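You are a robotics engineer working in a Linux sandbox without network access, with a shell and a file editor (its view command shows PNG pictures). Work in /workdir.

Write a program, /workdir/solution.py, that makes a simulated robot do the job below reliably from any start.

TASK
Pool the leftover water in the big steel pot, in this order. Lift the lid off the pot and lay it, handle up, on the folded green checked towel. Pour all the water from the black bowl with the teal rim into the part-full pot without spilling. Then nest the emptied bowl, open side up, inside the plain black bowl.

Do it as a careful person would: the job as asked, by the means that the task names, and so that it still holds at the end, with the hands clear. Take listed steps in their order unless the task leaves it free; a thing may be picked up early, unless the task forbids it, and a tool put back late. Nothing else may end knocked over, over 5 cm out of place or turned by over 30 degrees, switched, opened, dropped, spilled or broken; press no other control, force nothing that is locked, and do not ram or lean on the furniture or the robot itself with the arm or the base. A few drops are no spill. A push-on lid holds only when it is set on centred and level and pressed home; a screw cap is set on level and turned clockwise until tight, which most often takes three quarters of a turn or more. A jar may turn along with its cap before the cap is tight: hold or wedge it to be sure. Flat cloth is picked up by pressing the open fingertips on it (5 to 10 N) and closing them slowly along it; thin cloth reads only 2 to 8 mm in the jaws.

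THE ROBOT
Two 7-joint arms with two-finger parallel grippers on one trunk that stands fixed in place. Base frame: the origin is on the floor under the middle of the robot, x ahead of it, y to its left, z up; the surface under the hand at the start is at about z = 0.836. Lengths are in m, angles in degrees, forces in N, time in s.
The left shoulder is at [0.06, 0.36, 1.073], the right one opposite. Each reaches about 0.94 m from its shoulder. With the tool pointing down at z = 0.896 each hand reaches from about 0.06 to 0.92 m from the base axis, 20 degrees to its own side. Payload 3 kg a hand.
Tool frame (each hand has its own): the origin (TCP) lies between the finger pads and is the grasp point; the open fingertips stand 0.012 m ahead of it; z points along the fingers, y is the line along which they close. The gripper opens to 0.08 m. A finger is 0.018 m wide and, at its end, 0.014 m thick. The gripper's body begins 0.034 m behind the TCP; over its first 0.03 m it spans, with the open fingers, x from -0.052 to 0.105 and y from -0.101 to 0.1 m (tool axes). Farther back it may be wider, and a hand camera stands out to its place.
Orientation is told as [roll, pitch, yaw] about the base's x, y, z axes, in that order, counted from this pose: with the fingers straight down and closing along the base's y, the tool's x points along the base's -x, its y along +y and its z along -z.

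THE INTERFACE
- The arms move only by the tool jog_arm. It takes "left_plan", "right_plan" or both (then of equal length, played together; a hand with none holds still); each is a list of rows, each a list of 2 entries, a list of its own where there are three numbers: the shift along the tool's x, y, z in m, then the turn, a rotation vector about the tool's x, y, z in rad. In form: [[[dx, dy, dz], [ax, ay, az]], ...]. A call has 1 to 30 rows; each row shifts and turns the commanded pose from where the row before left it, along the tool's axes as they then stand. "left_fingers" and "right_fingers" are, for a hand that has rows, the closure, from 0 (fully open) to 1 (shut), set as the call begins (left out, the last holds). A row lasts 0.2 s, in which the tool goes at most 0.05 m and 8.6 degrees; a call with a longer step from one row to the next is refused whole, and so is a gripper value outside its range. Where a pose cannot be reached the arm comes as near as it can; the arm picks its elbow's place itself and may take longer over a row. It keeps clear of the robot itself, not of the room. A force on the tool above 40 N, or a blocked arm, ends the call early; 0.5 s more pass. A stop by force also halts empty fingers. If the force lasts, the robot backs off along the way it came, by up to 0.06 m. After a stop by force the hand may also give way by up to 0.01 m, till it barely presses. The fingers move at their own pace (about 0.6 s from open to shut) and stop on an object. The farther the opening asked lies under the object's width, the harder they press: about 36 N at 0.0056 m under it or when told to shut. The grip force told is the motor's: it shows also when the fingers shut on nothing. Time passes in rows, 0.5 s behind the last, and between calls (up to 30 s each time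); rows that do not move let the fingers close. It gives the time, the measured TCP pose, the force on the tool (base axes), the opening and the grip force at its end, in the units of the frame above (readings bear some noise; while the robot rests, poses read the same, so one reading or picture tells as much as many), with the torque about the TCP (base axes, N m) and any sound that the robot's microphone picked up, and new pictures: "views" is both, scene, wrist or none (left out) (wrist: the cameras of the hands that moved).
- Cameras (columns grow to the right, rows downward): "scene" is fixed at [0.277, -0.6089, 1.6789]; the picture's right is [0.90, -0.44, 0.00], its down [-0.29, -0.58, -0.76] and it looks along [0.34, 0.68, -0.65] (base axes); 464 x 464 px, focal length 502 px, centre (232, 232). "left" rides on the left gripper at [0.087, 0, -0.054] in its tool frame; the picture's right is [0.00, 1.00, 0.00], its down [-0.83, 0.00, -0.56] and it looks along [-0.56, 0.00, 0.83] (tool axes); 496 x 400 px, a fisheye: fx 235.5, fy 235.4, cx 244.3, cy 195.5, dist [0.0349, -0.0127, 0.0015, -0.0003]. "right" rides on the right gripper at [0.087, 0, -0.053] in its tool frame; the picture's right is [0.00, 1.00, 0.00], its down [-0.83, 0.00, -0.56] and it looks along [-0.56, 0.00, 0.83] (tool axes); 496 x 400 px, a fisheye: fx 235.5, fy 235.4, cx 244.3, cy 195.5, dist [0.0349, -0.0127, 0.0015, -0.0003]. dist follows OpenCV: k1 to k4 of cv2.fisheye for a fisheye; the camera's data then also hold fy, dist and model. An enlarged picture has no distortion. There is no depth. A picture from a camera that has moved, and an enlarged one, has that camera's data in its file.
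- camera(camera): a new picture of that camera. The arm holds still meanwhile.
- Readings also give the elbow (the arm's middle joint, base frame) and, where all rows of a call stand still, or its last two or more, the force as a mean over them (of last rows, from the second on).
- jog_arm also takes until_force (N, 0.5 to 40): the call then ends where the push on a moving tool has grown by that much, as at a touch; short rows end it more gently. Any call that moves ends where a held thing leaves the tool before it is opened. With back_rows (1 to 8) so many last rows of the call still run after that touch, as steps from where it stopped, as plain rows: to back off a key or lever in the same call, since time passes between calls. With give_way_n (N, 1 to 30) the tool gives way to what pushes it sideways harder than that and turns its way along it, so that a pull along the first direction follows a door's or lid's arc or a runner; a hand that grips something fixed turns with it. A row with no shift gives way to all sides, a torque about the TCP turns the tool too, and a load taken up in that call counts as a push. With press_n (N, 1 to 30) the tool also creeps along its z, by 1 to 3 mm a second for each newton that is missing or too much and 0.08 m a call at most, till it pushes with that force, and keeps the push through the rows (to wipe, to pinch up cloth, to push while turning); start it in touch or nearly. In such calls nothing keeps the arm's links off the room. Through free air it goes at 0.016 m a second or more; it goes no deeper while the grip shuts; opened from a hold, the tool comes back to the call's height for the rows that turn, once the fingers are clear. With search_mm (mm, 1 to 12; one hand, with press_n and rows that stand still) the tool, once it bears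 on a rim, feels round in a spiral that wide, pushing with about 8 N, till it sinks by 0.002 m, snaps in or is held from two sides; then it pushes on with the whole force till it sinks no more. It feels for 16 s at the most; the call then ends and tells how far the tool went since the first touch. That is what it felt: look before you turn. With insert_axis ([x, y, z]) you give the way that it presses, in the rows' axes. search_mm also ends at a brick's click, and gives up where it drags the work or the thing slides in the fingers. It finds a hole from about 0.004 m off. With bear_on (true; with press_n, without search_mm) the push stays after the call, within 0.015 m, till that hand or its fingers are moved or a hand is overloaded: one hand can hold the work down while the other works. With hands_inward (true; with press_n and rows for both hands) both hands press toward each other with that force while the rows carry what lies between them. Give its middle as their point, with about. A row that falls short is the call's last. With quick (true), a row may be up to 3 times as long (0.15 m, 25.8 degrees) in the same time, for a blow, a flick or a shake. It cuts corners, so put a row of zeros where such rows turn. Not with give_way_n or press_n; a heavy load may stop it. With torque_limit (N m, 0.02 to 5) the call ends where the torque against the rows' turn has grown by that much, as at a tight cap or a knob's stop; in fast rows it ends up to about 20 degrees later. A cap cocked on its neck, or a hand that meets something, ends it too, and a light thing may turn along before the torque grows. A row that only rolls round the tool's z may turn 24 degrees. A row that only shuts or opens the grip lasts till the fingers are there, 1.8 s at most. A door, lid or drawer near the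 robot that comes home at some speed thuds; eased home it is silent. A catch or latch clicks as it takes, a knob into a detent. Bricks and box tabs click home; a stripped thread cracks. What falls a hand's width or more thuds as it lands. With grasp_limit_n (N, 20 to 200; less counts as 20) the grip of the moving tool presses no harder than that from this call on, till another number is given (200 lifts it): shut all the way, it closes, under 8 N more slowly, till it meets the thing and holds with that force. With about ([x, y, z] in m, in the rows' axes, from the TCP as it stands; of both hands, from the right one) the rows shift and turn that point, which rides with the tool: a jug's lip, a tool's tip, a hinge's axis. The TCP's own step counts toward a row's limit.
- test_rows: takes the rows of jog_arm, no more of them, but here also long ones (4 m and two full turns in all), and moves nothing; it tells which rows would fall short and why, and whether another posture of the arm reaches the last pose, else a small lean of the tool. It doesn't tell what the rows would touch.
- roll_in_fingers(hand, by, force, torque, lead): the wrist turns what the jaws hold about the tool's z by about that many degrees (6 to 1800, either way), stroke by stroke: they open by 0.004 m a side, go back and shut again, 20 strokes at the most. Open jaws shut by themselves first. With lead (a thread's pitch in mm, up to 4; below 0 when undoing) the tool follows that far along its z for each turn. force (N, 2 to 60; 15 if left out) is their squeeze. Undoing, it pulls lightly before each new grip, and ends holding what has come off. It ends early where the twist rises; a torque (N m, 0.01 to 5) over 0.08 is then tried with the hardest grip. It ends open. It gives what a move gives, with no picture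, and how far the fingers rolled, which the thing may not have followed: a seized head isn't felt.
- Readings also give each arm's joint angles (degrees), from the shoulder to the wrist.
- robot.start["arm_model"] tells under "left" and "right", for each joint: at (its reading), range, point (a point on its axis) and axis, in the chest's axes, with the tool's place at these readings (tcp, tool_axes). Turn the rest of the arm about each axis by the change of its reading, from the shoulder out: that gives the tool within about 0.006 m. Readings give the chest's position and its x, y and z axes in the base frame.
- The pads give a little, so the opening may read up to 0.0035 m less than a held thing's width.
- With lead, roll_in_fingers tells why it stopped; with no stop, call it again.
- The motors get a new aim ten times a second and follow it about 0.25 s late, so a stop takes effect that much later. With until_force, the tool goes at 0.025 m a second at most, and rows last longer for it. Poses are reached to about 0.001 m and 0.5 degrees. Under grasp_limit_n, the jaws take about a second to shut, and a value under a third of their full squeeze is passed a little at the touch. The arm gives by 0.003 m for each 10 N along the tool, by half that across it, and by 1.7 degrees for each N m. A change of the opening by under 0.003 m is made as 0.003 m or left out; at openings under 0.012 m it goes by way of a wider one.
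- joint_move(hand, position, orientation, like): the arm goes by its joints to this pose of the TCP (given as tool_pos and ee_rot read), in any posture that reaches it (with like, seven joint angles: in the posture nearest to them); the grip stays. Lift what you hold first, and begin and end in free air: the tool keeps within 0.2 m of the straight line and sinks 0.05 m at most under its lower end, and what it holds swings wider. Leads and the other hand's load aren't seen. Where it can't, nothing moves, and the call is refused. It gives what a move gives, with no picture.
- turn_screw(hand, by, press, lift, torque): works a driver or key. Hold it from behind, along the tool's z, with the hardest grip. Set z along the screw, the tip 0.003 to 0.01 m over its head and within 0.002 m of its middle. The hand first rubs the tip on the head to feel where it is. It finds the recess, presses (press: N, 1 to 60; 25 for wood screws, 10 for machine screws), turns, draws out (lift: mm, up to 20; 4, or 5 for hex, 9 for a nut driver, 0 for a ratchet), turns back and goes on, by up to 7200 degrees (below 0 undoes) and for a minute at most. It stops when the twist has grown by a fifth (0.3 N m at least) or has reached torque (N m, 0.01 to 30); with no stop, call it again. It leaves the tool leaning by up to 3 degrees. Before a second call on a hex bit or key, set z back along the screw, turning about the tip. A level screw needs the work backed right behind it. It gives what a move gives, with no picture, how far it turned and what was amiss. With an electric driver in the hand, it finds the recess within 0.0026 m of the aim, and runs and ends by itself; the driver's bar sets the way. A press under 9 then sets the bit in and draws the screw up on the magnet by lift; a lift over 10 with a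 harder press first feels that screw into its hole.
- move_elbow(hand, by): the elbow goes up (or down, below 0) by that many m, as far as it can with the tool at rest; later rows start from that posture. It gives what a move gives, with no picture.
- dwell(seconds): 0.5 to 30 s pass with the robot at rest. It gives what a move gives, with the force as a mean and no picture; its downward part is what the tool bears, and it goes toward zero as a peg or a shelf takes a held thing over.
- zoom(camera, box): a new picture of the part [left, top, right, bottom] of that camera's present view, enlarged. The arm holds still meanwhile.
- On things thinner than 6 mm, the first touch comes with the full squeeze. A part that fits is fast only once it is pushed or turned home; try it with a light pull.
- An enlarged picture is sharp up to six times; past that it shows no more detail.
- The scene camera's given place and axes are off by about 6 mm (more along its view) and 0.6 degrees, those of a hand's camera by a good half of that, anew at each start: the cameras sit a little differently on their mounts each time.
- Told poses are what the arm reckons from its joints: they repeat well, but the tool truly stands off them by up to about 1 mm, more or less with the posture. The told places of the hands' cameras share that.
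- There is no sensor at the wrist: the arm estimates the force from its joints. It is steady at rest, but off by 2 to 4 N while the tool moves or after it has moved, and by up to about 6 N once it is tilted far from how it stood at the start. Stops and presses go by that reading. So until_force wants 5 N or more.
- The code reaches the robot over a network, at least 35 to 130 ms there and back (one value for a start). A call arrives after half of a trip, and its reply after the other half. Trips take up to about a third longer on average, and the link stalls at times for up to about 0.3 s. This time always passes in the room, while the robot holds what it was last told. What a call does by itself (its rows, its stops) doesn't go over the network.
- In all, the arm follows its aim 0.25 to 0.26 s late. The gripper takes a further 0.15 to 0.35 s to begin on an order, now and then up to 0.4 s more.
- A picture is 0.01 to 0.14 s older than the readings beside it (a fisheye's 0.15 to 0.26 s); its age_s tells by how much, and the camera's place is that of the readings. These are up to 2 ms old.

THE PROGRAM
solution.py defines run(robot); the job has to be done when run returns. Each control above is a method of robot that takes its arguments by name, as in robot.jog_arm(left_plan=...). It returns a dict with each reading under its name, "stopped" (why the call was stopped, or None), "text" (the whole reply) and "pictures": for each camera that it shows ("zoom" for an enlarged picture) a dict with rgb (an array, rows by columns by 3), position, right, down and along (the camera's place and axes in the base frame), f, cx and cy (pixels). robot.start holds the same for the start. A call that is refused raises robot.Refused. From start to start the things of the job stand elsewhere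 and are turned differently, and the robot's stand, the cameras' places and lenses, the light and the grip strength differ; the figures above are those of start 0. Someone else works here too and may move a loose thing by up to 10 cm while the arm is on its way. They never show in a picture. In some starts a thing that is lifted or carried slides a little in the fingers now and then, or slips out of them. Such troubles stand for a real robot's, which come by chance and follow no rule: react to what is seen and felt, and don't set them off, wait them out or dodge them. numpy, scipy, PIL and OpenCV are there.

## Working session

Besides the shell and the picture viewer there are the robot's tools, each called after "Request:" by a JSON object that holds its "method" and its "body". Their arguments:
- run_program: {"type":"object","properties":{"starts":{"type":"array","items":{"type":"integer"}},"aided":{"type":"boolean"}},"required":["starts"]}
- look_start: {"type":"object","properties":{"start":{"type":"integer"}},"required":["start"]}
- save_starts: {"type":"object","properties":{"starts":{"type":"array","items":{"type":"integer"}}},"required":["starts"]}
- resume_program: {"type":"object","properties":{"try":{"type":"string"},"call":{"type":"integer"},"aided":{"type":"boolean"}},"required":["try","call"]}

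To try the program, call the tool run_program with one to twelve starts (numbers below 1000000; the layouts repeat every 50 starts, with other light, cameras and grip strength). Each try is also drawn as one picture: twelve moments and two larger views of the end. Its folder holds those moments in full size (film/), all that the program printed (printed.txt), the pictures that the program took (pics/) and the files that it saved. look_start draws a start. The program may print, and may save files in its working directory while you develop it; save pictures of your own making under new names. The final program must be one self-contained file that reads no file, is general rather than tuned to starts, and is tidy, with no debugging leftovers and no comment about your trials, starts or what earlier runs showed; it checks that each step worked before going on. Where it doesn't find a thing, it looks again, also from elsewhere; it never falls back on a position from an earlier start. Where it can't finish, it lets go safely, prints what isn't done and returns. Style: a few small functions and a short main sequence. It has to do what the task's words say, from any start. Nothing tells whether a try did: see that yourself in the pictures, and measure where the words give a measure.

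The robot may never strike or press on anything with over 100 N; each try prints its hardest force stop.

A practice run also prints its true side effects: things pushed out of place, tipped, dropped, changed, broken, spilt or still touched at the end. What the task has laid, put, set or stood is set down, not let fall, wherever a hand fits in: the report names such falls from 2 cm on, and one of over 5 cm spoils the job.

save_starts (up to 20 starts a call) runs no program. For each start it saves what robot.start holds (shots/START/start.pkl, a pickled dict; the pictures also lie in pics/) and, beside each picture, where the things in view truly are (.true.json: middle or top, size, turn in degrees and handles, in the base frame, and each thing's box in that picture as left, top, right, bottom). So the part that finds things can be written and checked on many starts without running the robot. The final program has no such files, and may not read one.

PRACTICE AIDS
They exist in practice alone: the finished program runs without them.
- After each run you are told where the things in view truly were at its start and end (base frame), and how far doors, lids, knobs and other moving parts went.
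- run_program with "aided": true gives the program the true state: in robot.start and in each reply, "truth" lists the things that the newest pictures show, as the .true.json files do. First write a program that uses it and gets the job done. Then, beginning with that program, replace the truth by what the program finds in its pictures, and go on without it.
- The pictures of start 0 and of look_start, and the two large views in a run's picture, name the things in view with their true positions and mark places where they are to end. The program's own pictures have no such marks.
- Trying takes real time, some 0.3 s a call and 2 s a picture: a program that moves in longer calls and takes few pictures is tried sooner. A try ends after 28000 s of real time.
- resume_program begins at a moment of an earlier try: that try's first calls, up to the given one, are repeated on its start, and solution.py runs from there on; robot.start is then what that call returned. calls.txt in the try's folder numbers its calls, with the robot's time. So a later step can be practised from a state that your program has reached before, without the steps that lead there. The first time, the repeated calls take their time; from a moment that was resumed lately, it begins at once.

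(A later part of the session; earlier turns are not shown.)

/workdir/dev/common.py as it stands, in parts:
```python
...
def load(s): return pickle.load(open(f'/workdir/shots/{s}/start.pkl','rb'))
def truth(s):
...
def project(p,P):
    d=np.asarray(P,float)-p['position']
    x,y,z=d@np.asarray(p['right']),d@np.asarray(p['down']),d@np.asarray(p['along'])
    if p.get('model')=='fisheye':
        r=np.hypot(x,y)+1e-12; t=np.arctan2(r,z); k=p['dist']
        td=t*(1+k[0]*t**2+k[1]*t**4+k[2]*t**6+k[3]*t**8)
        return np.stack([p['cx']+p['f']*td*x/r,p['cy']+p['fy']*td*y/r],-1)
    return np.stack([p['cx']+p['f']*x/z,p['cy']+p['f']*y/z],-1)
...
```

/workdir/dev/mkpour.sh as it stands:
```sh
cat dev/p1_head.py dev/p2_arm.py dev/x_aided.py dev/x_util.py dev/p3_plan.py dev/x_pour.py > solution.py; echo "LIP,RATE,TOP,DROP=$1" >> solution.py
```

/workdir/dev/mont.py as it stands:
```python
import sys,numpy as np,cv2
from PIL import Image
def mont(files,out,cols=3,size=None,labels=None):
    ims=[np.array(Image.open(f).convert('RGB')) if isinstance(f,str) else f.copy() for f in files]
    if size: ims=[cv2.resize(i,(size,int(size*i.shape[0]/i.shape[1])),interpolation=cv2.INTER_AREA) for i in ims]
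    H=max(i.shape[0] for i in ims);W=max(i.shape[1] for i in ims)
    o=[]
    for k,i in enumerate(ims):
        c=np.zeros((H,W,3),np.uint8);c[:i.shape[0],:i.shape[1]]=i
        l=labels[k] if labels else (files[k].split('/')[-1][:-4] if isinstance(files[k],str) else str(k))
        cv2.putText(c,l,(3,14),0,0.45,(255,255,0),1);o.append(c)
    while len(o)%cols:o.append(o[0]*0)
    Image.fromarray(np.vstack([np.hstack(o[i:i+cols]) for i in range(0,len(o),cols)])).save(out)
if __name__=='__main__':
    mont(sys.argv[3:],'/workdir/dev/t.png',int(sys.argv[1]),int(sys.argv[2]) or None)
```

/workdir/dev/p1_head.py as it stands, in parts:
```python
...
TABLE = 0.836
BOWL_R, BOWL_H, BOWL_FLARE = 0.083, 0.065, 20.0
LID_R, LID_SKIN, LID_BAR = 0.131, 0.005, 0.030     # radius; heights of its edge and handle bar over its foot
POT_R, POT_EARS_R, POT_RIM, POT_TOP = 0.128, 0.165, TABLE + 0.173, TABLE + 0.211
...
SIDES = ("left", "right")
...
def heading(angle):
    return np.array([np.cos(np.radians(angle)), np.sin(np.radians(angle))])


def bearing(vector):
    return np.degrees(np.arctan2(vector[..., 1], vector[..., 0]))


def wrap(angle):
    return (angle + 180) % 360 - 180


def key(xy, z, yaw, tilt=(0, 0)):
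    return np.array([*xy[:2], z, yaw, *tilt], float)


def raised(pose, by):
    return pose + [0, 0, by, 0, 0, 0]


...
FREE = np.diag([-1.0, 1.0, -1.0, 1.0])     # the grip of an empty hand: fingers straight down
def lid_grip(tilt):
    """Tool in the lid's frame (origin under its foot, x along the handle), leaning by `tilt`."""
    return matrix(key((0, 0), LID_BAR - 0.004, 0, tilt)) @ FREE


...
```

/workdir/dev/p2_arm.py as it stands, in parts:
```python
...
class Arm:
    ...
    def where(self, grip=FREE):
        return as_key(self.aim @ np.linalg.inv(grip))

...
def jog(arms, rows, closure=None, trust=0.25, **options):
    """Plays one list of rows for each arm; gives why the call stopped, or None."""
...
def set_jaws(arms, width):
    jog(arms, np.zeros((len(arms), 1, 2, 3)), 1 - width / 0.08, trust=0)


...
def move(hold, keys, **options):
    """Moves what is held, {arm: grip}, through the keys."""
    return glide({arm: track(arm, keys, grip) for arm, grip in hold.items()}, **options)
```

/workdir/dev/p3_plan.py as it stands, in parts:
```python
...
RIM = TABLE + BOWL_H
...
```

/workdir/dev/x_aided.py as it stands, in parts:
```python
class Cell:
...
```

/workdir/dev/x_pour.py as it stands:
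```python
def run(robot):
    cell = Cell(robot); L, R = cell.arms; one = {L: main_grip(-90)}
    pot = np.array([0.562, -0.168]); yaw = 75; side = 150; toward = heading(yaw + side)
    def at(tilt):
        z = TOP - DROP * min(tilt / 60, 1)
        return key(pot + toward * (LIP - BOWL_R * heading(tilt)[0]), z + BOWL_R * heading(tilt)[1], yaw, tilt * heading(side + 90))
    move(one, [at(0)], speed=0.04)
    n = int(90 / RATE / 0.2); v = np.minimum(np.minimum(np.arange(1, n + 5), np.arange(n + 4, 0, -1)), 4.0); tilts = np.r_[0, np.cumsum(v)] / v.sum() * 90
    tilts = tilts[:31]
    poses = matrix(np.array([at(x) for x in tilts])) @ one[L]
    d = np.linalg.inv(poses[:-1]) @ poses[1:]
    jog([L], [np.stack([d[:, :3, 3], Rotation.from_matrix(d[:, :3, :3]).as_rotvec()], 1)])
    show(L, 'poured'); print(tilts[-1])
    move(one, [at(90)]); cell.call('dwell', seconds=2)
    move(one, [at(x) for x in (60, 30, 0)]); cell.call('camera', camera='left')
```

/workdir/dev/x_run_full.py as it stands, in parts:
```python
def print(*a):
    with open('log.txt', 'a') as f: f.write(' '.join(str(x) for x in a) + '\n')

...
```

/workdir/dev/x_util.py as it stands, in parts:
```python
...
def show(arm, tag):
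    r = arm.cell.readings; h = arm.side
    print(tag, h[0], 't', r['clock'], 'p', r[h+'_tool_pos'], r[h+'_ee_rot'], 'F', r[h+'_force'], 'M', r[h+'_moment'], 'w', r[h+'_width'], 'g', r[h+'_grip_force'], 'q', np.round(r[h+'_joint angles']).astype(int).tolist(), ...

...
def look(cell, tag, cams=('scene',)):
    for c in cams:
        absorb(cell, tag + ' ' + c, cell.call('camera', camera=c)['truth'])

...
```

Request:
{"method": "resume_program", "body": {"try": "runs/013_start1", "call": 51}}

```text
start 1: the program ran to its end; ended at 104 s after 6 calls; force stops 0; side effects: spilled 7 ml or g; black bowl is still touched; something was spilt; picture: runs/015_start1/film.png
truly, at the start (base frame, m): pot lid middle [0.562, -0.168, 1.026], turned -130.0 degrees; folded tea towel middle [0.63, 0.141, 0.844], turned 169.0 degrees; plastic bowl middle [0.282, 0.092, 0.869], turned 94.0 degrees; stock pot middle [0.562, -0.168, 0.942], turned -82.0 degrees; black bowl top [0.314, 0.329, 0.84], turned 166.0 degrees
truly, at the end (base frame, m): pot lid middle [0.631, 0.141, 0.87], turned 165.0 degrees; plastic bowl middle [0.656, -0.074, 1.106], turned 154.0 degrees; stock pot middle [0.562, -0.168, 0.942], turned -82.0 degrees; black bowl top [0.314, 0.329, 0.84], turned 166.0 degrees
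```

```bash
cd /workdir; bash dev/mkpour.sh "0.05,17,CARRY,0.045"
```

```text
(no output)
```

Request:
{"method": "resume_program", "body": {"try": "runs/013_start1", "call": 51}}

```text
start 1: the program ran to its end; ended at 104 s after 6 calls; force stops 0; side effects: black bowl is still touched; picture: runs/016_start1/film.png
truly, at the start (base frame, m): pot lid middle [0.562, -0.168, 1.026], turned -130.0 degrees; folded tea towel middle [0.63, 0.141, 0.844], turned 169.0 degrees; plastic bowl middle [0.282, 0.092, 0.869], turned 94.0 degrees; stock pot middle [0.562, -0.168, 0.942], turned -82.0 degrees; black bowl top [0.314, 0.329, 0.84], turned 166.0 degrees
truly, at the end (base frame, m): pot lid middle [0.631, 0.141, 0.87], turned 165.0 degrees; plastic bowl middle [0.585, -0.146, 1.107], turned 154.0 degrees; stock pot middle [0.562, -0.168, 0.942], turned -82.0 degrees; black bowl top [0.314, 0.329, 0.84], turned 166.0 degrees
```

```bash
cd /workdir; python3 - <<'EOF'
import sys; sys.path.insert(0,'/workdir/dev')
from common import *
for s in range(40):
    r=load(s); T=truth(s)
    if s<14 or s in (25,33): print(s, r['left_tool_pos'], r['left_ee_rot'], r['right_tool_pos'], r['right_ee_rot'], T['pot'], T['pot_yaw'])
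print({(round(truth(s)['pot'][2],3),round(truth(s)['pot_yaw'])) for s in range(40)})
A=np.array([load(s)['left_tool_pos']+load(s)['right_tool_pos'] for s in range(40)]); print(A.min(0),A.max(0))
print([k for k in load(0)]); print(load(0)['text'][:1500])
EOF
python3 dev/mont.py 4 372 shots/{0,3,11,25}/pics/000_left.png shots/{0,3,11,25}/pics/000_right.png
```

```text
0 [0.5129, 0.4324, 1.317] [0.0, 0.0, 0.0] [0.5338, 0.0145, 1.2616] [-0.3, -0.1, 0.0] [ 0.612 -0.068  0.942] -82.0
1 [0.5813, 0.2938, 1.2446] [0.0, 0.0, 0.0] [0.5066, -0.1696, 1.2847] [0.0, 0.0, 0.0] [ 0.562 -0.168  0.942] -82.0
2 [0.5187, 0.4365, 1.3402] [-0.1, 0.1, -0.2] [0.4771, -0.0877, 1.3261] [0.0, 0.0, 0.0] [ 0.562 -0.118  0.942] -82.0
3 [0.4086, 0.2619, 1.3514] [0.0, 0.0, -0.1] [0.4799, -0.0718, 1.3062] [0.1, 0.0, 0.0] [ 0.562 -0.068  0.942] -82.0
4 [0.4748, 0.3866, 1.2799] [0.0, -0.1, -0.1] [0.4105, 0.0022, 1.3258] [0.0, 0.0, 0.0] [ 0.562 -0.118  0.942] -82.0
5 [0.4599, 0.1542, 1.3426] [0.0, 0.0, 0.0] [0.5712, -0.3389, 1.3103] [0.0, -0.1, 0.0] [ 0.562 -0.218  0.942] -82.0
6 [0.4015, 0.3293, 1.2801] [0.0, 0.2, -0.1] [0.4768, -0.0899, 1.3084] [0.0, 0.0, 0.0] [ 0.612 -0.068  0.942] -82.0
7 [0.4518, 0.3968, 1.253] [0.0, 0.0, 0.0] [0.4834, -0.0407, 1.292] [0.0, 0.0, 0.0] [ 0.562 -0.068  0.942] -82.0
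8 [0.4493, 0.4001, 1.2728] [0.0, 0.0, 0.0] [0.4087, -0.0381, 1.3446] [0.0, 0.0, 0.0] [ 0.562 -0.118  0.942] -82.0
9 [0.5257, 0.4447, 1.3113] [0.0, 0.1, 0.0] [0.4786, -0.0803, 1.3456] [0.0, 0.0, 0.0] [ 0.562 -0.068  0.942] -82.0
10 [0.4182, 0.4651, 1.3137] [0.0, 0.0, -0.1] [0.5215, -0.0435, 1.3079] [0.0, 0.0, 0.1] [ 0.562 -0.068  0.942] -82.0
11 [0.4705, 0.1196, 1.2803] [0.3, -0.2, 0.0] [0.561, -0.3668, 1.2761] [0.0, 0.0, 0.0] [ 0.597 -0.269  0.942] -127.0
12 [0.5686, 0.3873, 1.2673] [0.0, 0.0, 0.0] [0.5956, -0.1423, 1.2514] [0.0, 0.0, -0.1] [ 0.612 -0.168  0.942] -82.0
13 [0.5201, 0.2764, 1.2671] [0.0, 0.0, 0.0] [0.4776, -0.0833, 1.2766] [0.0, 0.0, 0.0] [ 0.612 -0.168  0.942] -82.0
25 [0.4764, 0.0914, 1.3286] [0.0, 0.0, 0.0] [0.4895, -0.2857, 1.3537] [0.0, 0.0, 0.0] [ 0.562 -0.318  0.942] -82.0
33 [0.5857, 0.3404, 1.3146] [0.0, -0.1, 0.0] [0.4646, -0.141, 1.3411] [0.0, 0.0, 0.0] [ 0.612 -0.168  0.942] -82.0
{(np.float64(0.942), -127), (np.float64(0.942), -82)}
[ 0.369   0.0914  1.2446  0.4079 -0.3668  1.2459] [0.6048 0.5315 1.3521 0.5956 0.0362 1.3537]
['stopped', 'text', 'clock', 'left_tool_pos', 'left_ee_rot', 'left_force', 'left_moment', 'left_width', 'left_grip_force', 'left_joint angles', 'left_elbow', 'right_tool_pos', 'right_ee_rot', 'right_force', 'right_moment', 'right_width', 'right_grip_force', 'right_joint angles', 'right_elbow', 'chest position', 'chest axes', 'pictures', 'arm_model']
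clock: 0.0
left_tool_pos: [0.5129, 0.4324, 1.317]
left_ee_rot: [0.0, 0.0, 0.0]
left_force: [0.0, 0.0, 0.0]
left_moment: [0.0, 0.0, 0.0]
left_width: 0.08
left_grip_force: 0.1
left_joint angles: [-7.1, -15.0, -1.6, 98.6, -0.4, 96.3, -8.7]
left_elbow: [0.058, 0.3621, 1.4001]
right_tool_pos: [0.5338, 0.0145, 1.2616]
right_ee_rot: [-0.3, -0.1, 0.0]
right_force: [0.0, 0.0, 0.0]
right_moment: [0.0, 0.0, 0.0]
right_width: 0.08
right_grip_force: 0.0
right_joint angles: [41.0, 10.0, -2.9, 77.5, 0.2, 92.5, 38.1]
right_elbow: [0.166, -0.2739, 1.37]
chest position: [0.0, -0.0001, 1.0731]
chest axes: [[1.0, -0.0002, 0.0], [0.0002, 1.0, 0.0], [0.0, 0.0, 1.0]]
```

View /workdir/dev/t.png

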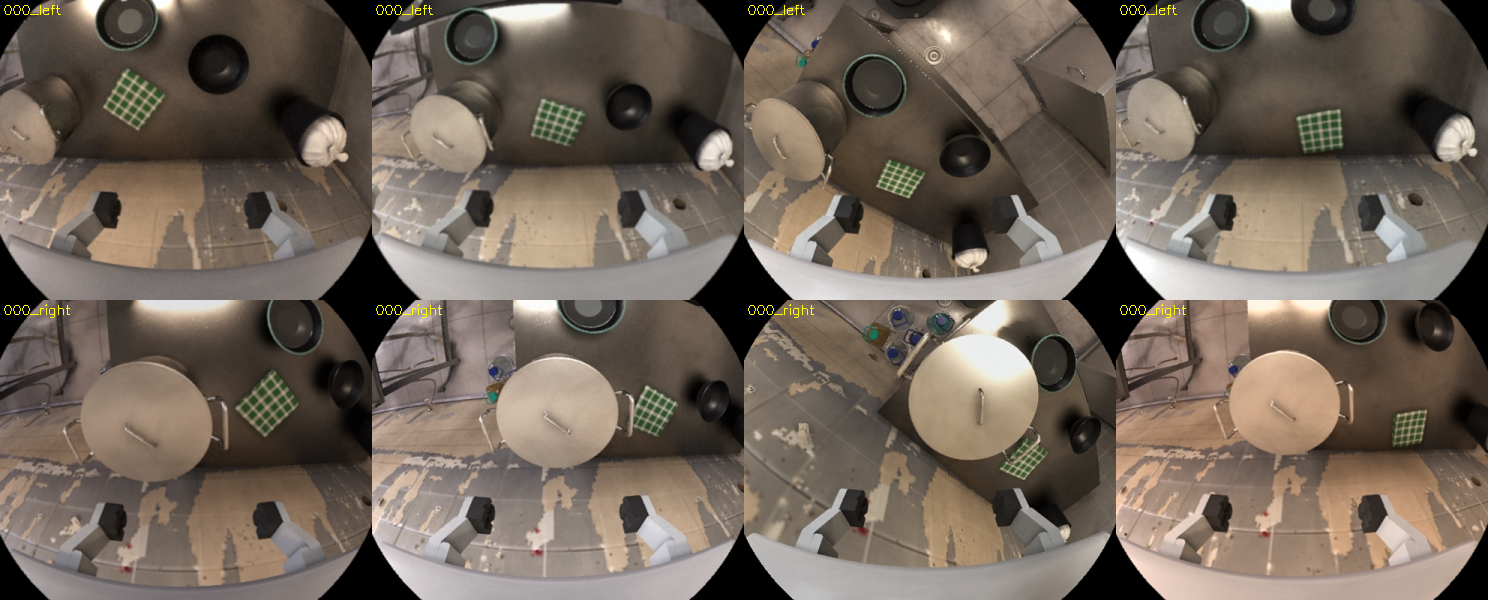

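```bash
cd /workdir; python3 - <<'EOF'
import sys; sys.path.insert(0,'/workdir/dev')
from common import *
np.set_printoptions(precision=2,suppress=True,linewidth=200)
def samp(p,P):
    uv=project(p,P); ok=(uv[:,0]>2)&(uv[:,0]<p['rgb'].shape[1]-2)&(uv[:,1]>2)&(uv[:,1]<245)
    if ok.sum()<10: return None
    uv=uv[ok].astype(np.float32)[None]
    return cv2.remap(p['rgb'],uv[...,0],uv[...,1],1)[0].astype(float)
rows=[]
for s in range(40):
    r=load(s);T=truth(s)
    for c in ('left','right'):
        p=r['pictures'][c]; lg=np.log(p['rgb'][:245,60:-60].reshape(-1,3)+8.0)
        m=np.median(lg-lg[:,1:2],0)
        a=np.linspace(0,6.28,60); g=np.stack(np.meshgrid(*[np.linspace(-.05,.05,12)]*2),-1).reshape(-1,2)
        o=[-m[0],-m[2],np.exp(np.median(lg[:,1]))]
        best=None
        te=[samp(p,np.c_[T['teal'][0]+rr*np.cos(a),T['teal'][1]+rr*np.sin(a),a*0+.899]) for rr in np.arange(.074,.09,.001)]
        te=[x for x in te if x is not None and len(x)>20]
        if te:
            v=[np.median(np.log(x+8)-np.log(x[:,1:2]+8)-m,0) for x in te]; k=np.argmin([x[0] for x in v]); o+=[-v[k][0],-v[k][2]]
        else: o+=[np.nan]*2
        x=samp(p,np.c_[T['towel'][:2]+g,g[:,0]*0+.853])
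        if x is not None:
            v=np.log(x+8)-np.log(x[:,1:2]+8)-m; o+=list(-np.mean(v,0)[[0,2]])+[-np.percentile(v[:,0],85)]
        else: o+=[np.nan]*3
        for P in (np.c_[T['black'][:2]+g*.7,g[:,0]*0+.9],np.c_[T['black'][0]+.1*np.cos(a),T['black'][1]+.1*np.sin(a),a*0+.9],np.c_[T['lid'][:2]+g,g[:,0]*0+1.01]):
            x=samp(p,P); o.append(np.nan if x is None else np.median(x[:,1]))
        rows.append(o)
A=np.array(rows); print('cast G/R G/B lum | teal G/R G/B | towel G/R G/B p15| black, around, lid')
for q in (0,5,50,95,100): print(q,np.nanpercentile(A,q,axis=0))
EOF
```

```text
cast G/R G/B lum | teal G/R G/B | towel G/R G/B p15| black, around, lid
0 [ -0.2    0.09  57.     0.12  -0.15   0.19   0.14   0.07   0.     3.   111.  ]
5 [ -0.18   0.11  64.     0.14  -0.07   0.2    0.16   0.09   1.55  16.2  128.4 ]
50 [ -0.12   0.14  87.     0.22  -0.03   0.25   0.19   0.11  31.    59.5  152.  ]
95 [ -0.08   0.2  123.05   0.25  -0.     0.29   0.22   0.13  76.    82.8  180.  ]
100 [ -0.04   0.22 128.     0.26   0.03   0.32   0.23   0.13  98.    88.   193.  ]
```

```bash
cd /workdir; cat > dev/p1b_eyes.py <<'EOF'


# ---------------------------------------------------------------- seeing

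PIXEL = 0.002     # scale of the top views


def sample(picture, points):
    """Log colours, freed of the picture's cast, where the points show; and which of them are in view."""
    axes = np.array([picture["right"], picture["down"], picture["along"]])
    x, y, z = np.moveaxis((points - picture["position"]) @ axes.T, -1, 0)
    off = np.hypot(x, y) + 1e-9
    angle = np.arctan2(off, z)
    rows, columns = picture["rgb"].shape[:2]
    if picture.get("model") == "fisheye":
        spread = angle * np.polyval([*picture["dist"][::-1], 1], angle ** 2)
        seen = (angle < 1.02) & (y < 0.42 * z)     # the lens is dark beyond, and the hand fills the bottom
    else:
        spread, seen = np.tan(np.minimum(angle, 1.4)), z > 0
    u = picture["cx"] + picture["f"] * spread * x / off
    v = picture["cy"] + picture.get("fy", picture["f"]) * spread * y / off
    seen &= (u > 1) & (u < columns - 2) & (v > 1) & (v < rows - 2)
    colours = np.log(picture["rgb"].astype(np.float32) + 8)
    middle = colours[:rows * 3 // 5, columns // 8:-columns // 8].reshape(-1, 3)
    colours -= np.median(middle - middle[:, 1:2], 0) + np.median(middle[:, 1])
    return cv2.remap(colours, u.astype(np.float32), v.astype(np.float32), cv2.INTER_CUBIC), seen


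def grid(half):
    steps = np.arange(-round(half / PIXEL), round(half / PIXEL) + 1) * PIXEL
    return np.stack(np.meshgrid(steps, steps, indexing="ij"), -1)


def top_view(picture, centre, half, z):
    """The picture as seen from straight above on the level z: places, colours, and what is in view."""
    places = centre[:2] + grid(half)
    return places, *sample(picture, np.pad(places, ((0, 0), (0, 0), (0, 1)), constant_values=z))


def blur(image, width):
    return cv2.GaussianBlur(image.astype(np.float32), (0, 0), width / PIXEL)


def match(image, kernel):
    return cv2.filter2D(image.astype(np.float32), -1, kernel.astype(np.float32), borderType=cv2.BORDER_CONSTANT)


def slopes(colours, seen):
    """Brightness gradients as complex numbers, scaled so that any clear edge has a length near 1."""
    along_x, along_y = np.gradient(blur(colours.mean(-1), 0.0016))
    slope = (along_x + 1j * along_y) * (blur(seen, 0.003) > 0.98)
    return slope / np.hypot(np.abs(slope), 0.025)


def ring(radius, width=0.0016):
    offsets = grid(radius + 3 * width) @ [1, 1j]
    weights = np.exp(-0.5 * ((np.abs(offsets) - radius) / width) ** 2)
    return weights / weights.sum(), np.exp(1j * np.angle(offsets))


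def roundness(colours, seen, radius):
    """For each place, how much of a circle round it runs along edges."""
    (weights, normals), slope = ring(radius), slopes(colours, seen)
    return match((slope ** 2).real, weights * (normals ** 2).real) + match((slope ** 2).imag, weights * (normals ** 2).imag)


def hues(colours):
    return colours[..., 1] - colours[..., 0], colours[..., 1] - colours[..., 2]


def tealness(colours, seen):
    over_red, over_blue = hues(colours)
    return np.clip((over_red - 0.05) / 0.1, 0, 1) * (np.abs(over_blue + 0.03) < 0.04 + 0.4 * over_red) * seen
EOF
cat > dev/t_eyes.py <<'EOF'
import sys,time; sys.path.insert(0,'/workdir/dev')
from common import *
from mont import mont
exec(''.join(open('/workdir/dev/'+f).read() for f in ('p1_head.py','p1b_eyes.py')))
np.set_printoptions(precision=3,suppress=True,linewidth=200)
ims=[]
def g8(a,lo,hi): return np.repeat(np.clip((a-lo)/(hi-lo)*255,0,255).astype(np.uint8)[...,None],3,2)[::-1,::-1].copy()
for s in map(int,sys.argv[1:]):
    r=load(s);T=truth(s); p=r['pictures']['left']
    pl,c,se=top_view(p,np.array([0.5,0.2]),0.5,0.9)
    rgb=np.clip(np.exp(c)*90,0,255).astype(np.uint8)*se[...,None]
    ims+=[rgb[::-1,::-1].copy(),g8(np.abs(slopes(c,se)),0,1),g8(roundness(c,se,0.082),0,0.8),g8(tealness(c,se),0,1)]
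    ims=[i[60:440] if i.shape[0]>400 else i for i in ims]
mont(ims,'/workdir/dev/t.png',4,400)
EOF
python3 dev/t_eyes.py 0 3 11 8
```

```text
(no output)
```

View /workdir/dev/t.png

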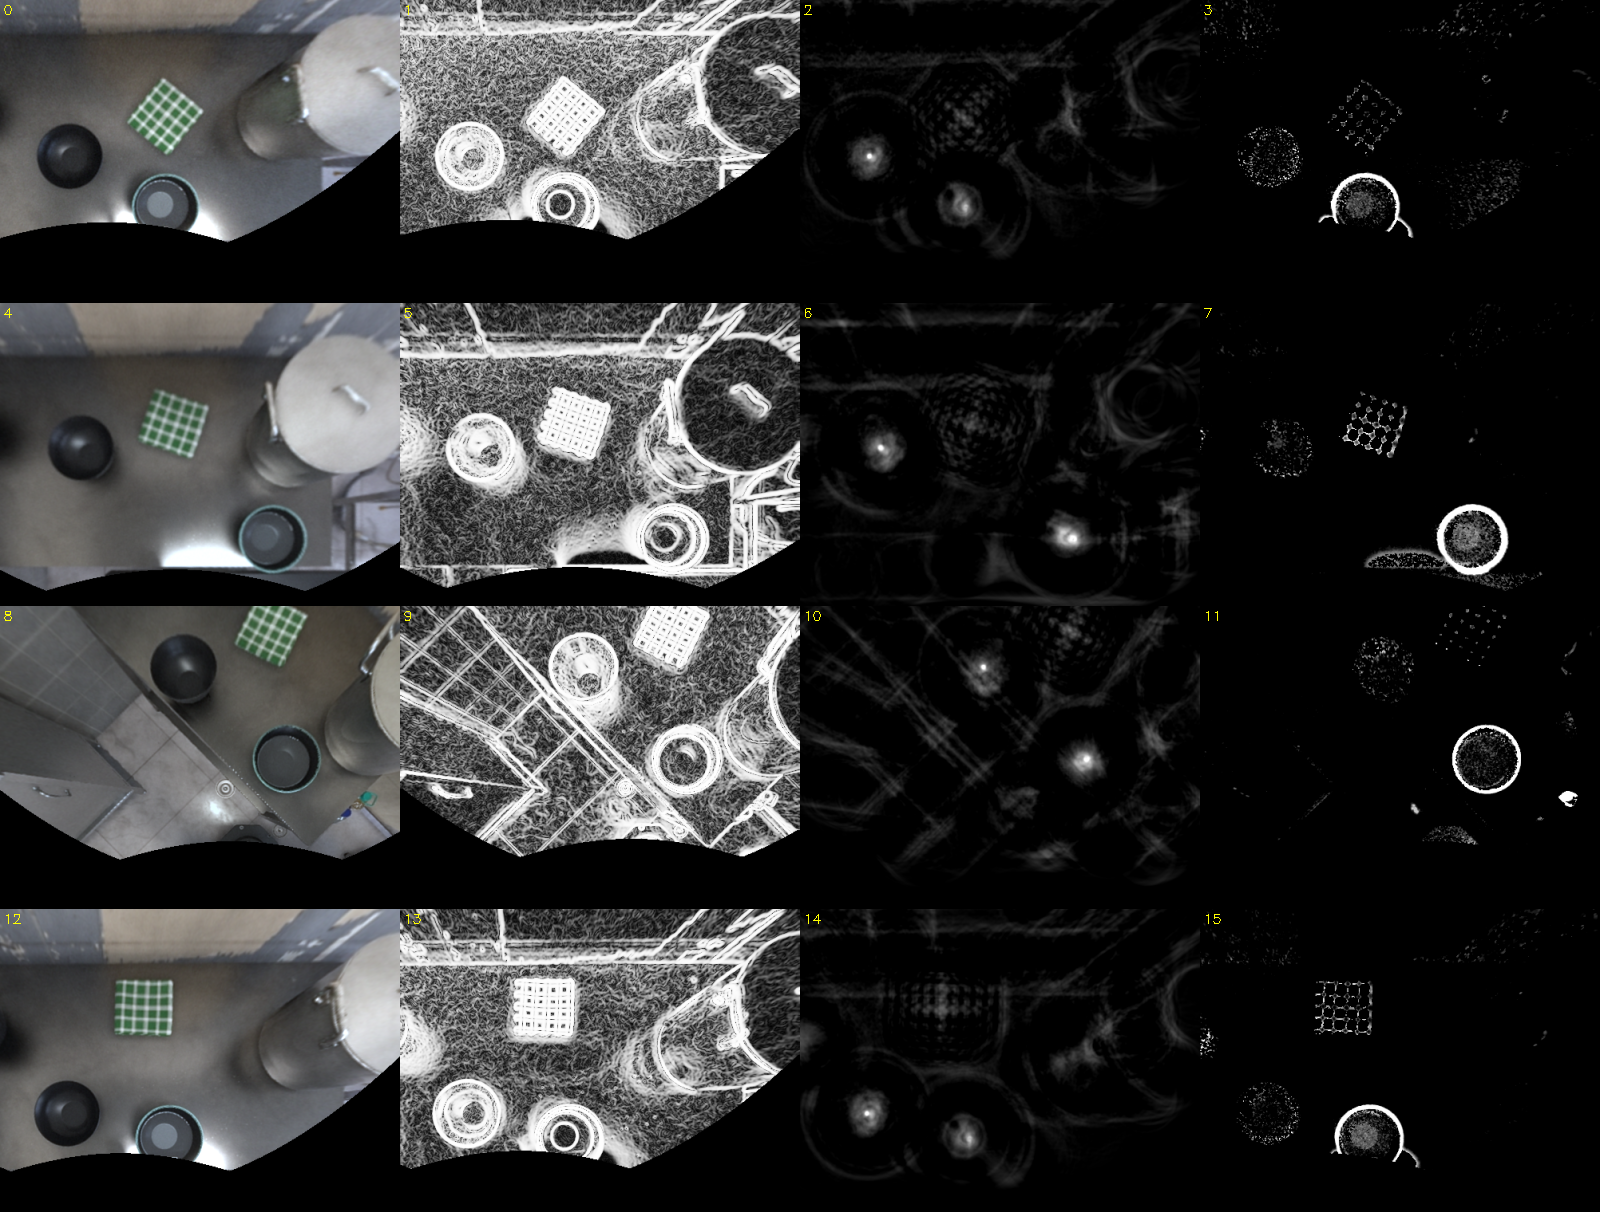

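```bash
cd /workdir; cat > dev/p1c_find.py <<'EOF'


def peak(scores, places):
    """The best score, and its place to a fraction of a pixel."""
    top = np.unravel_index(np.argmax(scores), scores.shape)
    close = np.linalg.norm(places - places[top], axis=-1) < 2.5 * PIXEL
    weights = np.maximum(scores[close] - 0.85 * scores[top], 1e-9)
    return scores[top], weights @ places[close] / weights.sum()


def disc(radius):
    inside = np.linalg.norm(grid(radius), axis=-1) <= radius
    return inside / inside.sum()


def see_teal(picture, near, reach):
    places, colours, seen = top_view(picture, near, reach + 0.1, RIM - 0.004)
    teal = tealness(colours, seen)
    beside = np.maximum(match(teal, ring(BOWL_R - 0.02)[0]), match(teal, ring(BOWL_R + 0.015)[0]))
    return peak(match(blur(teal, 0.002), ring(BOWL_R - 0.0025)[0]) - beside, places)


def see_black(picture, near, reach):
    places, colours, seen = top_view(picture, near, reach + 0.1, RIM - 0.001)
    (weights, normals), slope = ring(BOWL_R), slopes(colours, seen)
    edge = match(slope.real, weights * normals.real) + match(slope.imag, weights * normals.imag)
    return peak(np.minimum(edge, roundness(colours, seen, BOWL_R)) - match(tealness(colours, seen), ring(BOWL_R - 0.003)[0]), places)


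def see_lid(picture, near, reach, z=POT_RIM):
    places, colours, seen = top_view(picture, near, reach + 0.15, z + LID_SKIN)
    return peak(roundness(colours, seen, LID_R), places)
EOF
grep -q "^RIM" dev/p1_head.py || sed -i 's/^SIDES = /RIM = TABLE + BOWL_H\nSIDES = /' dev/p1_head.py
cat > dev/t_find.py <<'EOF'
import sys,time; sys.path.insert(0,'/workdir/dev')
from common import *
exec(''.join(open('/workdir/dev/'+f).read() for f in ('p1_head.py','p1b_eyes.py','p1c_find.py')))
np.set_printoptions(precision=2,suppress=True,linewidth=200)
for name,f,rad,z in (('teal',see_teal,.083,.9),('black',see_black,.083,.9),('lid',see_lid,.131,1.01)):
  if sys.argv[1:] and name not in sys.argv[1:]: continue
  for cam in ('left','right','scene'):
    rows=[]; t0=time.time()
    for s in range(40):
        r=load(s);T=truth(s); p=r['pictures'][cam]
        a=np.linspace(0,360,60); vis=sample(p,np.c_[T[name][:2]+rad*heading(a).T,a*0+z][None])[1].mean()
        sc,xy=f(p,np.array([0.55,0.1]),0.6); rows.append((s,vis,sc,*(1000*(xy-T[name][:2]))))
    A=np.array(rows); e=np.hypot(A[:,3],A[:,4]); good=e<30
    print(name,cam,'found',good.sum(),'score',np.percentile(A[good,2],[0,10,50]),'err mean',A[good,3:].mean(0),'sd',A[good,3:].std(0),'max %.1f'%e[good].max(),'| wrong (s,vis,score)',[(int(x[0]),round(float(x[1]),1),round(float(x[2]),2)) for x in A[~good][np.argsort(-A[~good,2])][:5]],'%.2fs'%((time.time()-t0)/40))
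EOF
python3 dev/t_find.py
```

```text
teal left found 35 score [0.31 0.34 0.64] err mean [ 0.39 -1.64] sd [3.03 4.29] max 14.1 | wrong (s,vis,score) [(22, 0.0, 0.1), (1, 0.0, 0.09), (17, 0.2, 0.09), (33, 0.0, 0.09), (24, 0.0, 0.08)] 0.18s
teal right found 39 score [0.19 0.38 0.57] err mean [-0.03  0.16] sd [3.84 3.38] max 11.8 | wrong (s,vis,score) [(18, 0.0, 0.16)] 0.15s
teal scene found 39 score [0.28 0.6  0.77] err mean [-0.61 -0.84] sd [8.86 9.76] max 23.7 | wrong (s,vis,score) [(0, 1.0, 0.61)] 0.14s
black left found 35 score [0.28 0.48 0.85] err mean [ 0.22 -0.34] sd [2.75 2.89] max 7.0 | wrong (s,vis,score) [(12, 0.5, 0.4), (1, 0.0, 0.36), (24, 0.0, 0.33), (22, 0.0, 0.32), (23, 0.3, 0.32)] 0.21s
black right found 24 score [0.24 0.3  0.42] err mean [-1.52 -1.11] sd [3.58 6.29] max 15.3 | wrong (s,vis,score) [(10, 0.4, 0.3), (26, 0.0, 0.29), (27, 0.8, 0.28), (32, 0.6, 0.28), (17, 0.3, 0.28)] 0.22s
black scene found 35 score [0.42 0.49 0.63] err mean [0.87 0.62] sd [ 9.13 10.76] max 29.5 | wrong (s,vis,score) [(13, 1.0, 0.72), (0, 1.0, 0.48), (1, 1.0, 0.41), (20, 1.0, 0.28), (16, 1.0, 0.27)] 0.24s
lid left found 37 score [0.26 0.28 0.38] err mean [1.16 2.05] sd [4.42 7.26] max 18.6 | wrong (s,vis,score) [(14, 0.5, 0.27), (12, 0.5, 0.26), (24, 0.3, 0.25)] 0.19s
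lid right found 40 score [0.38 0.41 0.54] err mean [-1.57  0.53] sd [3.2  3.39] max 9.7 | wrong (s,vis,score) [] 0.20s
lid scene found 36 score [0.32 0.4  0.49] err mean [1.78 2.24] sd [ 9.3  11.62] max 27.8 | wrong (s,vis,score) [(35, 1.0, 0.45), (2, 1.0, 0.41), (27, 1.0, 0.38), (15, 1.0, 0.31)] 0.23s
```

```bash
cd /workdir; cat >> dev/p1c_find.py <<'EOF'


def see_wall(pictures, pot):
    """The line behind the pot where the dark table ends at the lighter wall: its normal and its offset."""
    offsets, along, best = np.arange(POT_R, 0.5, PIXEL), np.arange(-0.8, 0.8, 0.008), (0, None)
    for angle in np.arange(-80, 80, 0.5):
        normal = heading(angle)
        places = pot[:2] + offsets[:, None, None] * normal + along[:, None] * heading(angle + 90)
        support = 0
        for picture in pictures:
            colours, seen = sample(picture, np.pad(places, ((0, 0), (0, 0), (0, 1)), constant_values=TABLE))
            light = colours.mean(-1)
            fine, broad = (np.roll(light, -n, 0) - np.roll(light, n, 0) for n in (1, 6))
            support = support + (np.clip(np.minimum(2 * fine, broad), -0.1, 0.25) * seen * np.roll(seen, -6, 0))[6:-6].sum(1)
        if support.max() > best[0]:
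            best = support.max(), (normal, normal @ pot[:2] + offsets[6 + np.argmax(support)]), support
    return best
EOF
cat > dev/t_wall.py <<'EOF'
import sys,time; sys.path.insert(0,'/workdir/dev')
from common import *
exec(''.join(open('/workdir/dev/'+f).read() for f in ('p1_head.py','p1b_eyes.py','p1c_find.py')))
np.set_printoptions(precision=2,suppress=True,linewidth=200)
o=[]
for s in range(int(sys.argv[1])):
    r=load(s);T=truth(s); t0=time.time()
    sc,(n,d),sup=see_wall([r['pictures'][c] for c in SIDES],T['pot'])
    k=np.argmax(sup); sup[max(k-5,0):k+6]=0
    o.append('%d: %.0f/%.0f a%.1f d%.0f'%(s,sc,sup.max(),wrap(bearing(n)-T['pot_yaw']-82),1000*(d-n@T['pot'][:2])))
print(' | '.join(o), time.time()-t0)
EOF
python3 dev/t_wall.py 14
```

```text
0: 30/19 a0.0 d250 | 1: 27/20 a0.0 d240 | 2: 27/24 a0.0 d250 | 3: 33/17 a1.0 d252 | 4: 39/22 a0.0 d242 | 5: 37/27 a-0.5 d248 | 6: 36/19 a0.0 d236 | 7: 39/25 a0.0 d244 | 8: 40/21 a0.5 d244 | 9: 36/25 a0.0 d240 | 10: 30/23 a0.0 d236 | 11: 19/8 a1.0 d252 | 12: 29/25 a-0.5 d238 | 13: 38/20 a0.0 d242 5.898036241531372
```

```bash
cd /workdir; cat > dev/x_t.py <<'EOF'
def run(robot):
    cell = Cell(robot); L, R = cell.arms; one = {L: FREE}
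    show(L, 'begin'); look(cell, 'begin')
    move(one, [L.where() + [0.03, 0, 0, 0, 0, 0]], speed=0.01, until_force=5); show(L, 'touch'); look(cell, 'touch', ('scene',))
    move(one, [L.where() + [0.006, 0, 0, 0, 0, 0]], speed=0.01, until_force=5); show(L, 'touch'); look(cell, 'touch', ('scene',))
EOF
cat dev/p1_head.py dev/p2_arm.py dev/x_aided.py dev/x_util.py dev/x_t.py > solution.py; sed -n 1,18p runs/006_start2/calls.txt | tr '\n' ';'
```

```text
1 5.4 s jog_arm;2 5.4 s camera;3 10.7 s jog_arm;4 11.9 s jog_arm;5 11.9 s camera;6 12.0 s camera;7 14.6 s jog_arm;8 16.0 s jog_arm;9 17.8 s jog_arm;10 19.6 s jog_arm;11 19.7 s camera;12 19.8 s camera;13 25.6 s jog_arm;14 25.7 s camera;15 25.8 s camera;16 29.6 s jog_arm;17 29.7 s camera;18 32.1 s jog_arm;
```

Request:
{"method": "resume_program", "body": {"try": "runs/006_start2", "call": 16, "aided": true}}

```text
start 2: the program ran to its end; ended at 36 s after 5 calls; force stops 0; side effects: stock pot lid is still touched; picture: runs/017_start2/film.png
truly, at the start (base frame, m): pot lid middle [0.562, -0.118, 1.026], turned -130.0 degrees; folded tea towel middle [0.708, 0.282, 0.844], turned -10.0 degrees; plastic bowl middle [0.351, 0.182, 0.869], turned 79.0 degrees; stock pot middle [0.562, -0.118, 0.942], turned -82.0 degrees; black bowl top [0.471, 0.512, 0.84], turned 19.0 degrees
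truly, at the end (base frame, m): pot lid middle [0.678, 0.282, 0.889], turned 165.0 degrees; folded tea towel middle [0.708, 0.282, 0.844], turned -10.0 degrees; plastic bowl middle [0.351, 0.182, 0.869], turned 79.0 degrees; stock pot middle [0.562, -0.118, 0.942], turned -82.0 degrees; black bowl top [0.471, 0.512, 0.84], turned 19.0 degrees; plastic bowl middle [0.471, 0.512, 0.869], turned 19.0 degrees
```

```bash
cd /workdir; cat runs/017_start2/log.txt | cut -c1-200
cat > dev/x_t.py <<'EOF'
def run(robot):
    cell = Cell(robot); L, R = cell.arms; one = {L: lid_grip((0, 0))}; t = cell.things
    look(cell, 'begin', ('left',)); show(L, 'begin')
    yaw = L.where()[3]
    for off, opts in ((0.007, {}), (0.007, dict(give_way_n=4))):
        lid = t['lid']
        at = key(lid[:2] + off * heading(yaw + 90), lid[2], yaw)
        move(one, [raised(at, 0.03), at], speed=0.06); show(L, 'at')
        jog([L], np.zeros((1, 6, 2, 3)), 1, **opts); show(L, 'shut'); look(cell, 'shut', ('left',))
        set_jaws([L], 0.04); look(cell, 'open', ('left',))
        move(one, [raised(at, 0.04)])
EOF
cat dev/p1_head.py dev/p2_arm.py dev/x_aided.py dev/x_util.py dev/x_t.py > solution.py
```

```text
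begin l t 29.6 p [0.6532, 0.2819, 0.899] [0.1, 0.1, -15.0] F [-1.9, -1.0, -0.5] M [-0.08, -0.28, 0.07] w 0.0065 g 22.7 q [-11, 23, 19, 116, -11, 43, 0]  []
   TRUTH begin scene 29.6 lid [0.652, 0.283, 0.888] y165 t0; towel [0.708, 0.282, 0.844] y-10 t0; bowl [0.351, 0.182, 0.869] y79 t0; pot [0.562, -0.118, 0.942] y-82 t0; bowl [0.471, 0.512, 0.869] y19 
touch l t 34.4 p [0.6789, 0.2813, 0.8996] [0.1, 0.1, -15.0] F [-1.0, 0.4, -1.1] M [-0.05, -0.03, 0.0] w 0.0065 g 22.5 q [-10, 26, 19, 110, -12, 45, 0] stopped in row 20 (left hand): the force on the t
   TRUTH touch scene 34.4 lid [0.678, 0.282, 0.888] y165 t1; towel [0.708, 0.282, 0.844] y-10 t0; bowl [0.351, 0.182, 0.869] y79 t0; pot [0.562, -0.118, 0.942] y-82 t0; bowl [0.471, 0.512, 0.869] y19 
touch l t 35.8 p [0.6789, 0.2813, 0.9] [0.1, 0.1, -15.0] F [-1.1, 0.0, -2.0] M [0.01, -0.09, 0.0] w 0.0065 g 22.8 q [-10, 26, 19, 110, -12, 45, 0] stopped in row 4 (left hand): the force on the tool c
   TRUTH touch scene 35.8 lid [0.678, 0.282, 0.889] y165 t1; towel [0.708, 0.282, 0.844] y-10 t0; bowl [0.351, 0.182, 0.869] y79 t0; pot [0.562, -0.118, 0.942] y-82 t0; bowl [0.471, 0.512, 0.869] y19 
```

Request:
{"method": "resume_program", "body": {"try": "runs/006_start2", "call": 6, "aided": true}}

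```text
start 2: the program ran to its end; ended at 27 s after 13 calls; force stops 0; side effects: none; picture: runs/018_start2/film.png
truly, at the start (base frame, m): pot lid middle [0.562, -0.118, 1.026], turned -130.0 degrees; folded tea towel middle [0.708, 0.282, 0.844], turned -10.0 degrees; plastic bowl middle [0.351, 0.182, 0.869], turned 79.0 degrees; stock pot middle [0.562, -0.118, 0.942], turned -82.0 degrees; black bowl top [0.471, 0.512, 0.84], turned 19.0 degrees
truly, at the end (base frame, m): pot lid middle [0.557, -0.113, 1.026], turned -130.0 degrees; folded tea towel middle [0.708, 0.282, 0.844], turned -10.0 degrees; plastic bowl middle [0.351, 0.182, 0.869], turned 79.0 degrees; stock pot middle [0.56, -0.116, 0.942], turned -82.0 degrees; black bowl top [0.471, 0.512, 0.84], turned 19.0 degrees
```

```bash
cd /workdir; cat runs/018_start2/log.txt | sed 's/; towel[^;]*//; s/; bowl[^;]*//g' | cut -c1-200
```

```text
   TRUTH begin left 12.0 lid [0.562, -0.118, 1.026] y-130 t0; pot [0.562, -0.118, 0.942] y-82 t0
begin l t 12.0 p [0.5622, -0.1179, 1.1341] [0.1, -0.2, 50.1] F [-0.9, 1.9, 0.8] M [-0.29, -0.15, 0.16] w 0.0401 g 0.1 q [24, 28, 27, 73, -13, 82, 100]  []
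at l t 15.3 p [0.5572, -0.1144, 1.0346] [-0.3, 0.2, 50.1] F [0.2, 1.6, 3.0] M [-0.22, 0.01, -0.11] w 0.0401 g 0.2 q [23, 28, 26, 87, -13, 67, 101]  []
shut l t 17.7 p [0.5584, -0.1149, 1.035] [-0.3, 0.2, 50.1] F [2.4, -1.8, 2.1] M [-0.16, -0.14, -0.16] w 0.0065 g 23.2 q [23, 29, 26, 87, -13, 67, 101]  []
   TRUTH shut left 17.7 lid [0.559, -0.115, 1.026] y-130 t0; pot [0.562, -0.118, 0.942] y-82 t0
   TRUTH open left 19.4 lid [0.559, -0.115, 1.026] y-130 t0; pot [0.562, -0.118, 0.942] y-82 t0
at l t 22.3 p [0.5535, -0.1108, 1.0346] [-0.3, 0.2, 50.1] F [-0.6, 0.7, 1.1] M [-0.14, -0.17, 0.13] w 0.0405 g 0.2 q [23, 27, 25, 89, -12, 66, 101]  []
shut l t 24.7 p [0.5562, -0.1134, 1.0347] [0.1, 0.1, 50.1] F [-0.3, -0.7, 1.2] M [-0.16, -0.1, 0.08] w 0.0065 g 23.1 q [23, 28, 25, 87, -12, 67, 101]  []
   TRUTH shut left 24.7 lid [0.557, -0.113, 1.026] y-130 t0; pot [0.56, -0.116, 0.942] y-82 t0
   TRUTH open left 26.0 lid [0.557, -0.113, 1.026] y-130 t0; pot [0.56, -0.116, 0.942] y-82 t0
```

```bash
cd /workdir; sed -i 's/0\.235/0.247/g' dev/x_aided.py dev/x_util.py dev/t_plan*.py; python3 - <<'EOF'
import sys,time; sys.path.insert(0,'/workdir/dev')
from common import *
from mont import mont
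exec(''.join(open('/workdir/dev/'+f).read() for f in ('p1_head.py','p1b_eyes.py','p1c_find.py')))
ims=[]
for s in (2,12,3):
    r=load(s);T=truth(s)
    for c in SIDES:
        pl,co,se=top_view(r['pictures'][c],T['pot'][:2]+[0.2,0.3],0.75,TABLE)
        rgb=(np.clip(np.exp(co)*100,0,255).astype(np.uint8)*se[...,None])[::-1,::-1][270:480].copy()
        rgb[375-270-23,::12]=(255,0,0)
        ims.append(rgb)
mont(ims,'/workdir/dev/t.png',2)
EOF
```

```text
(no output)
```

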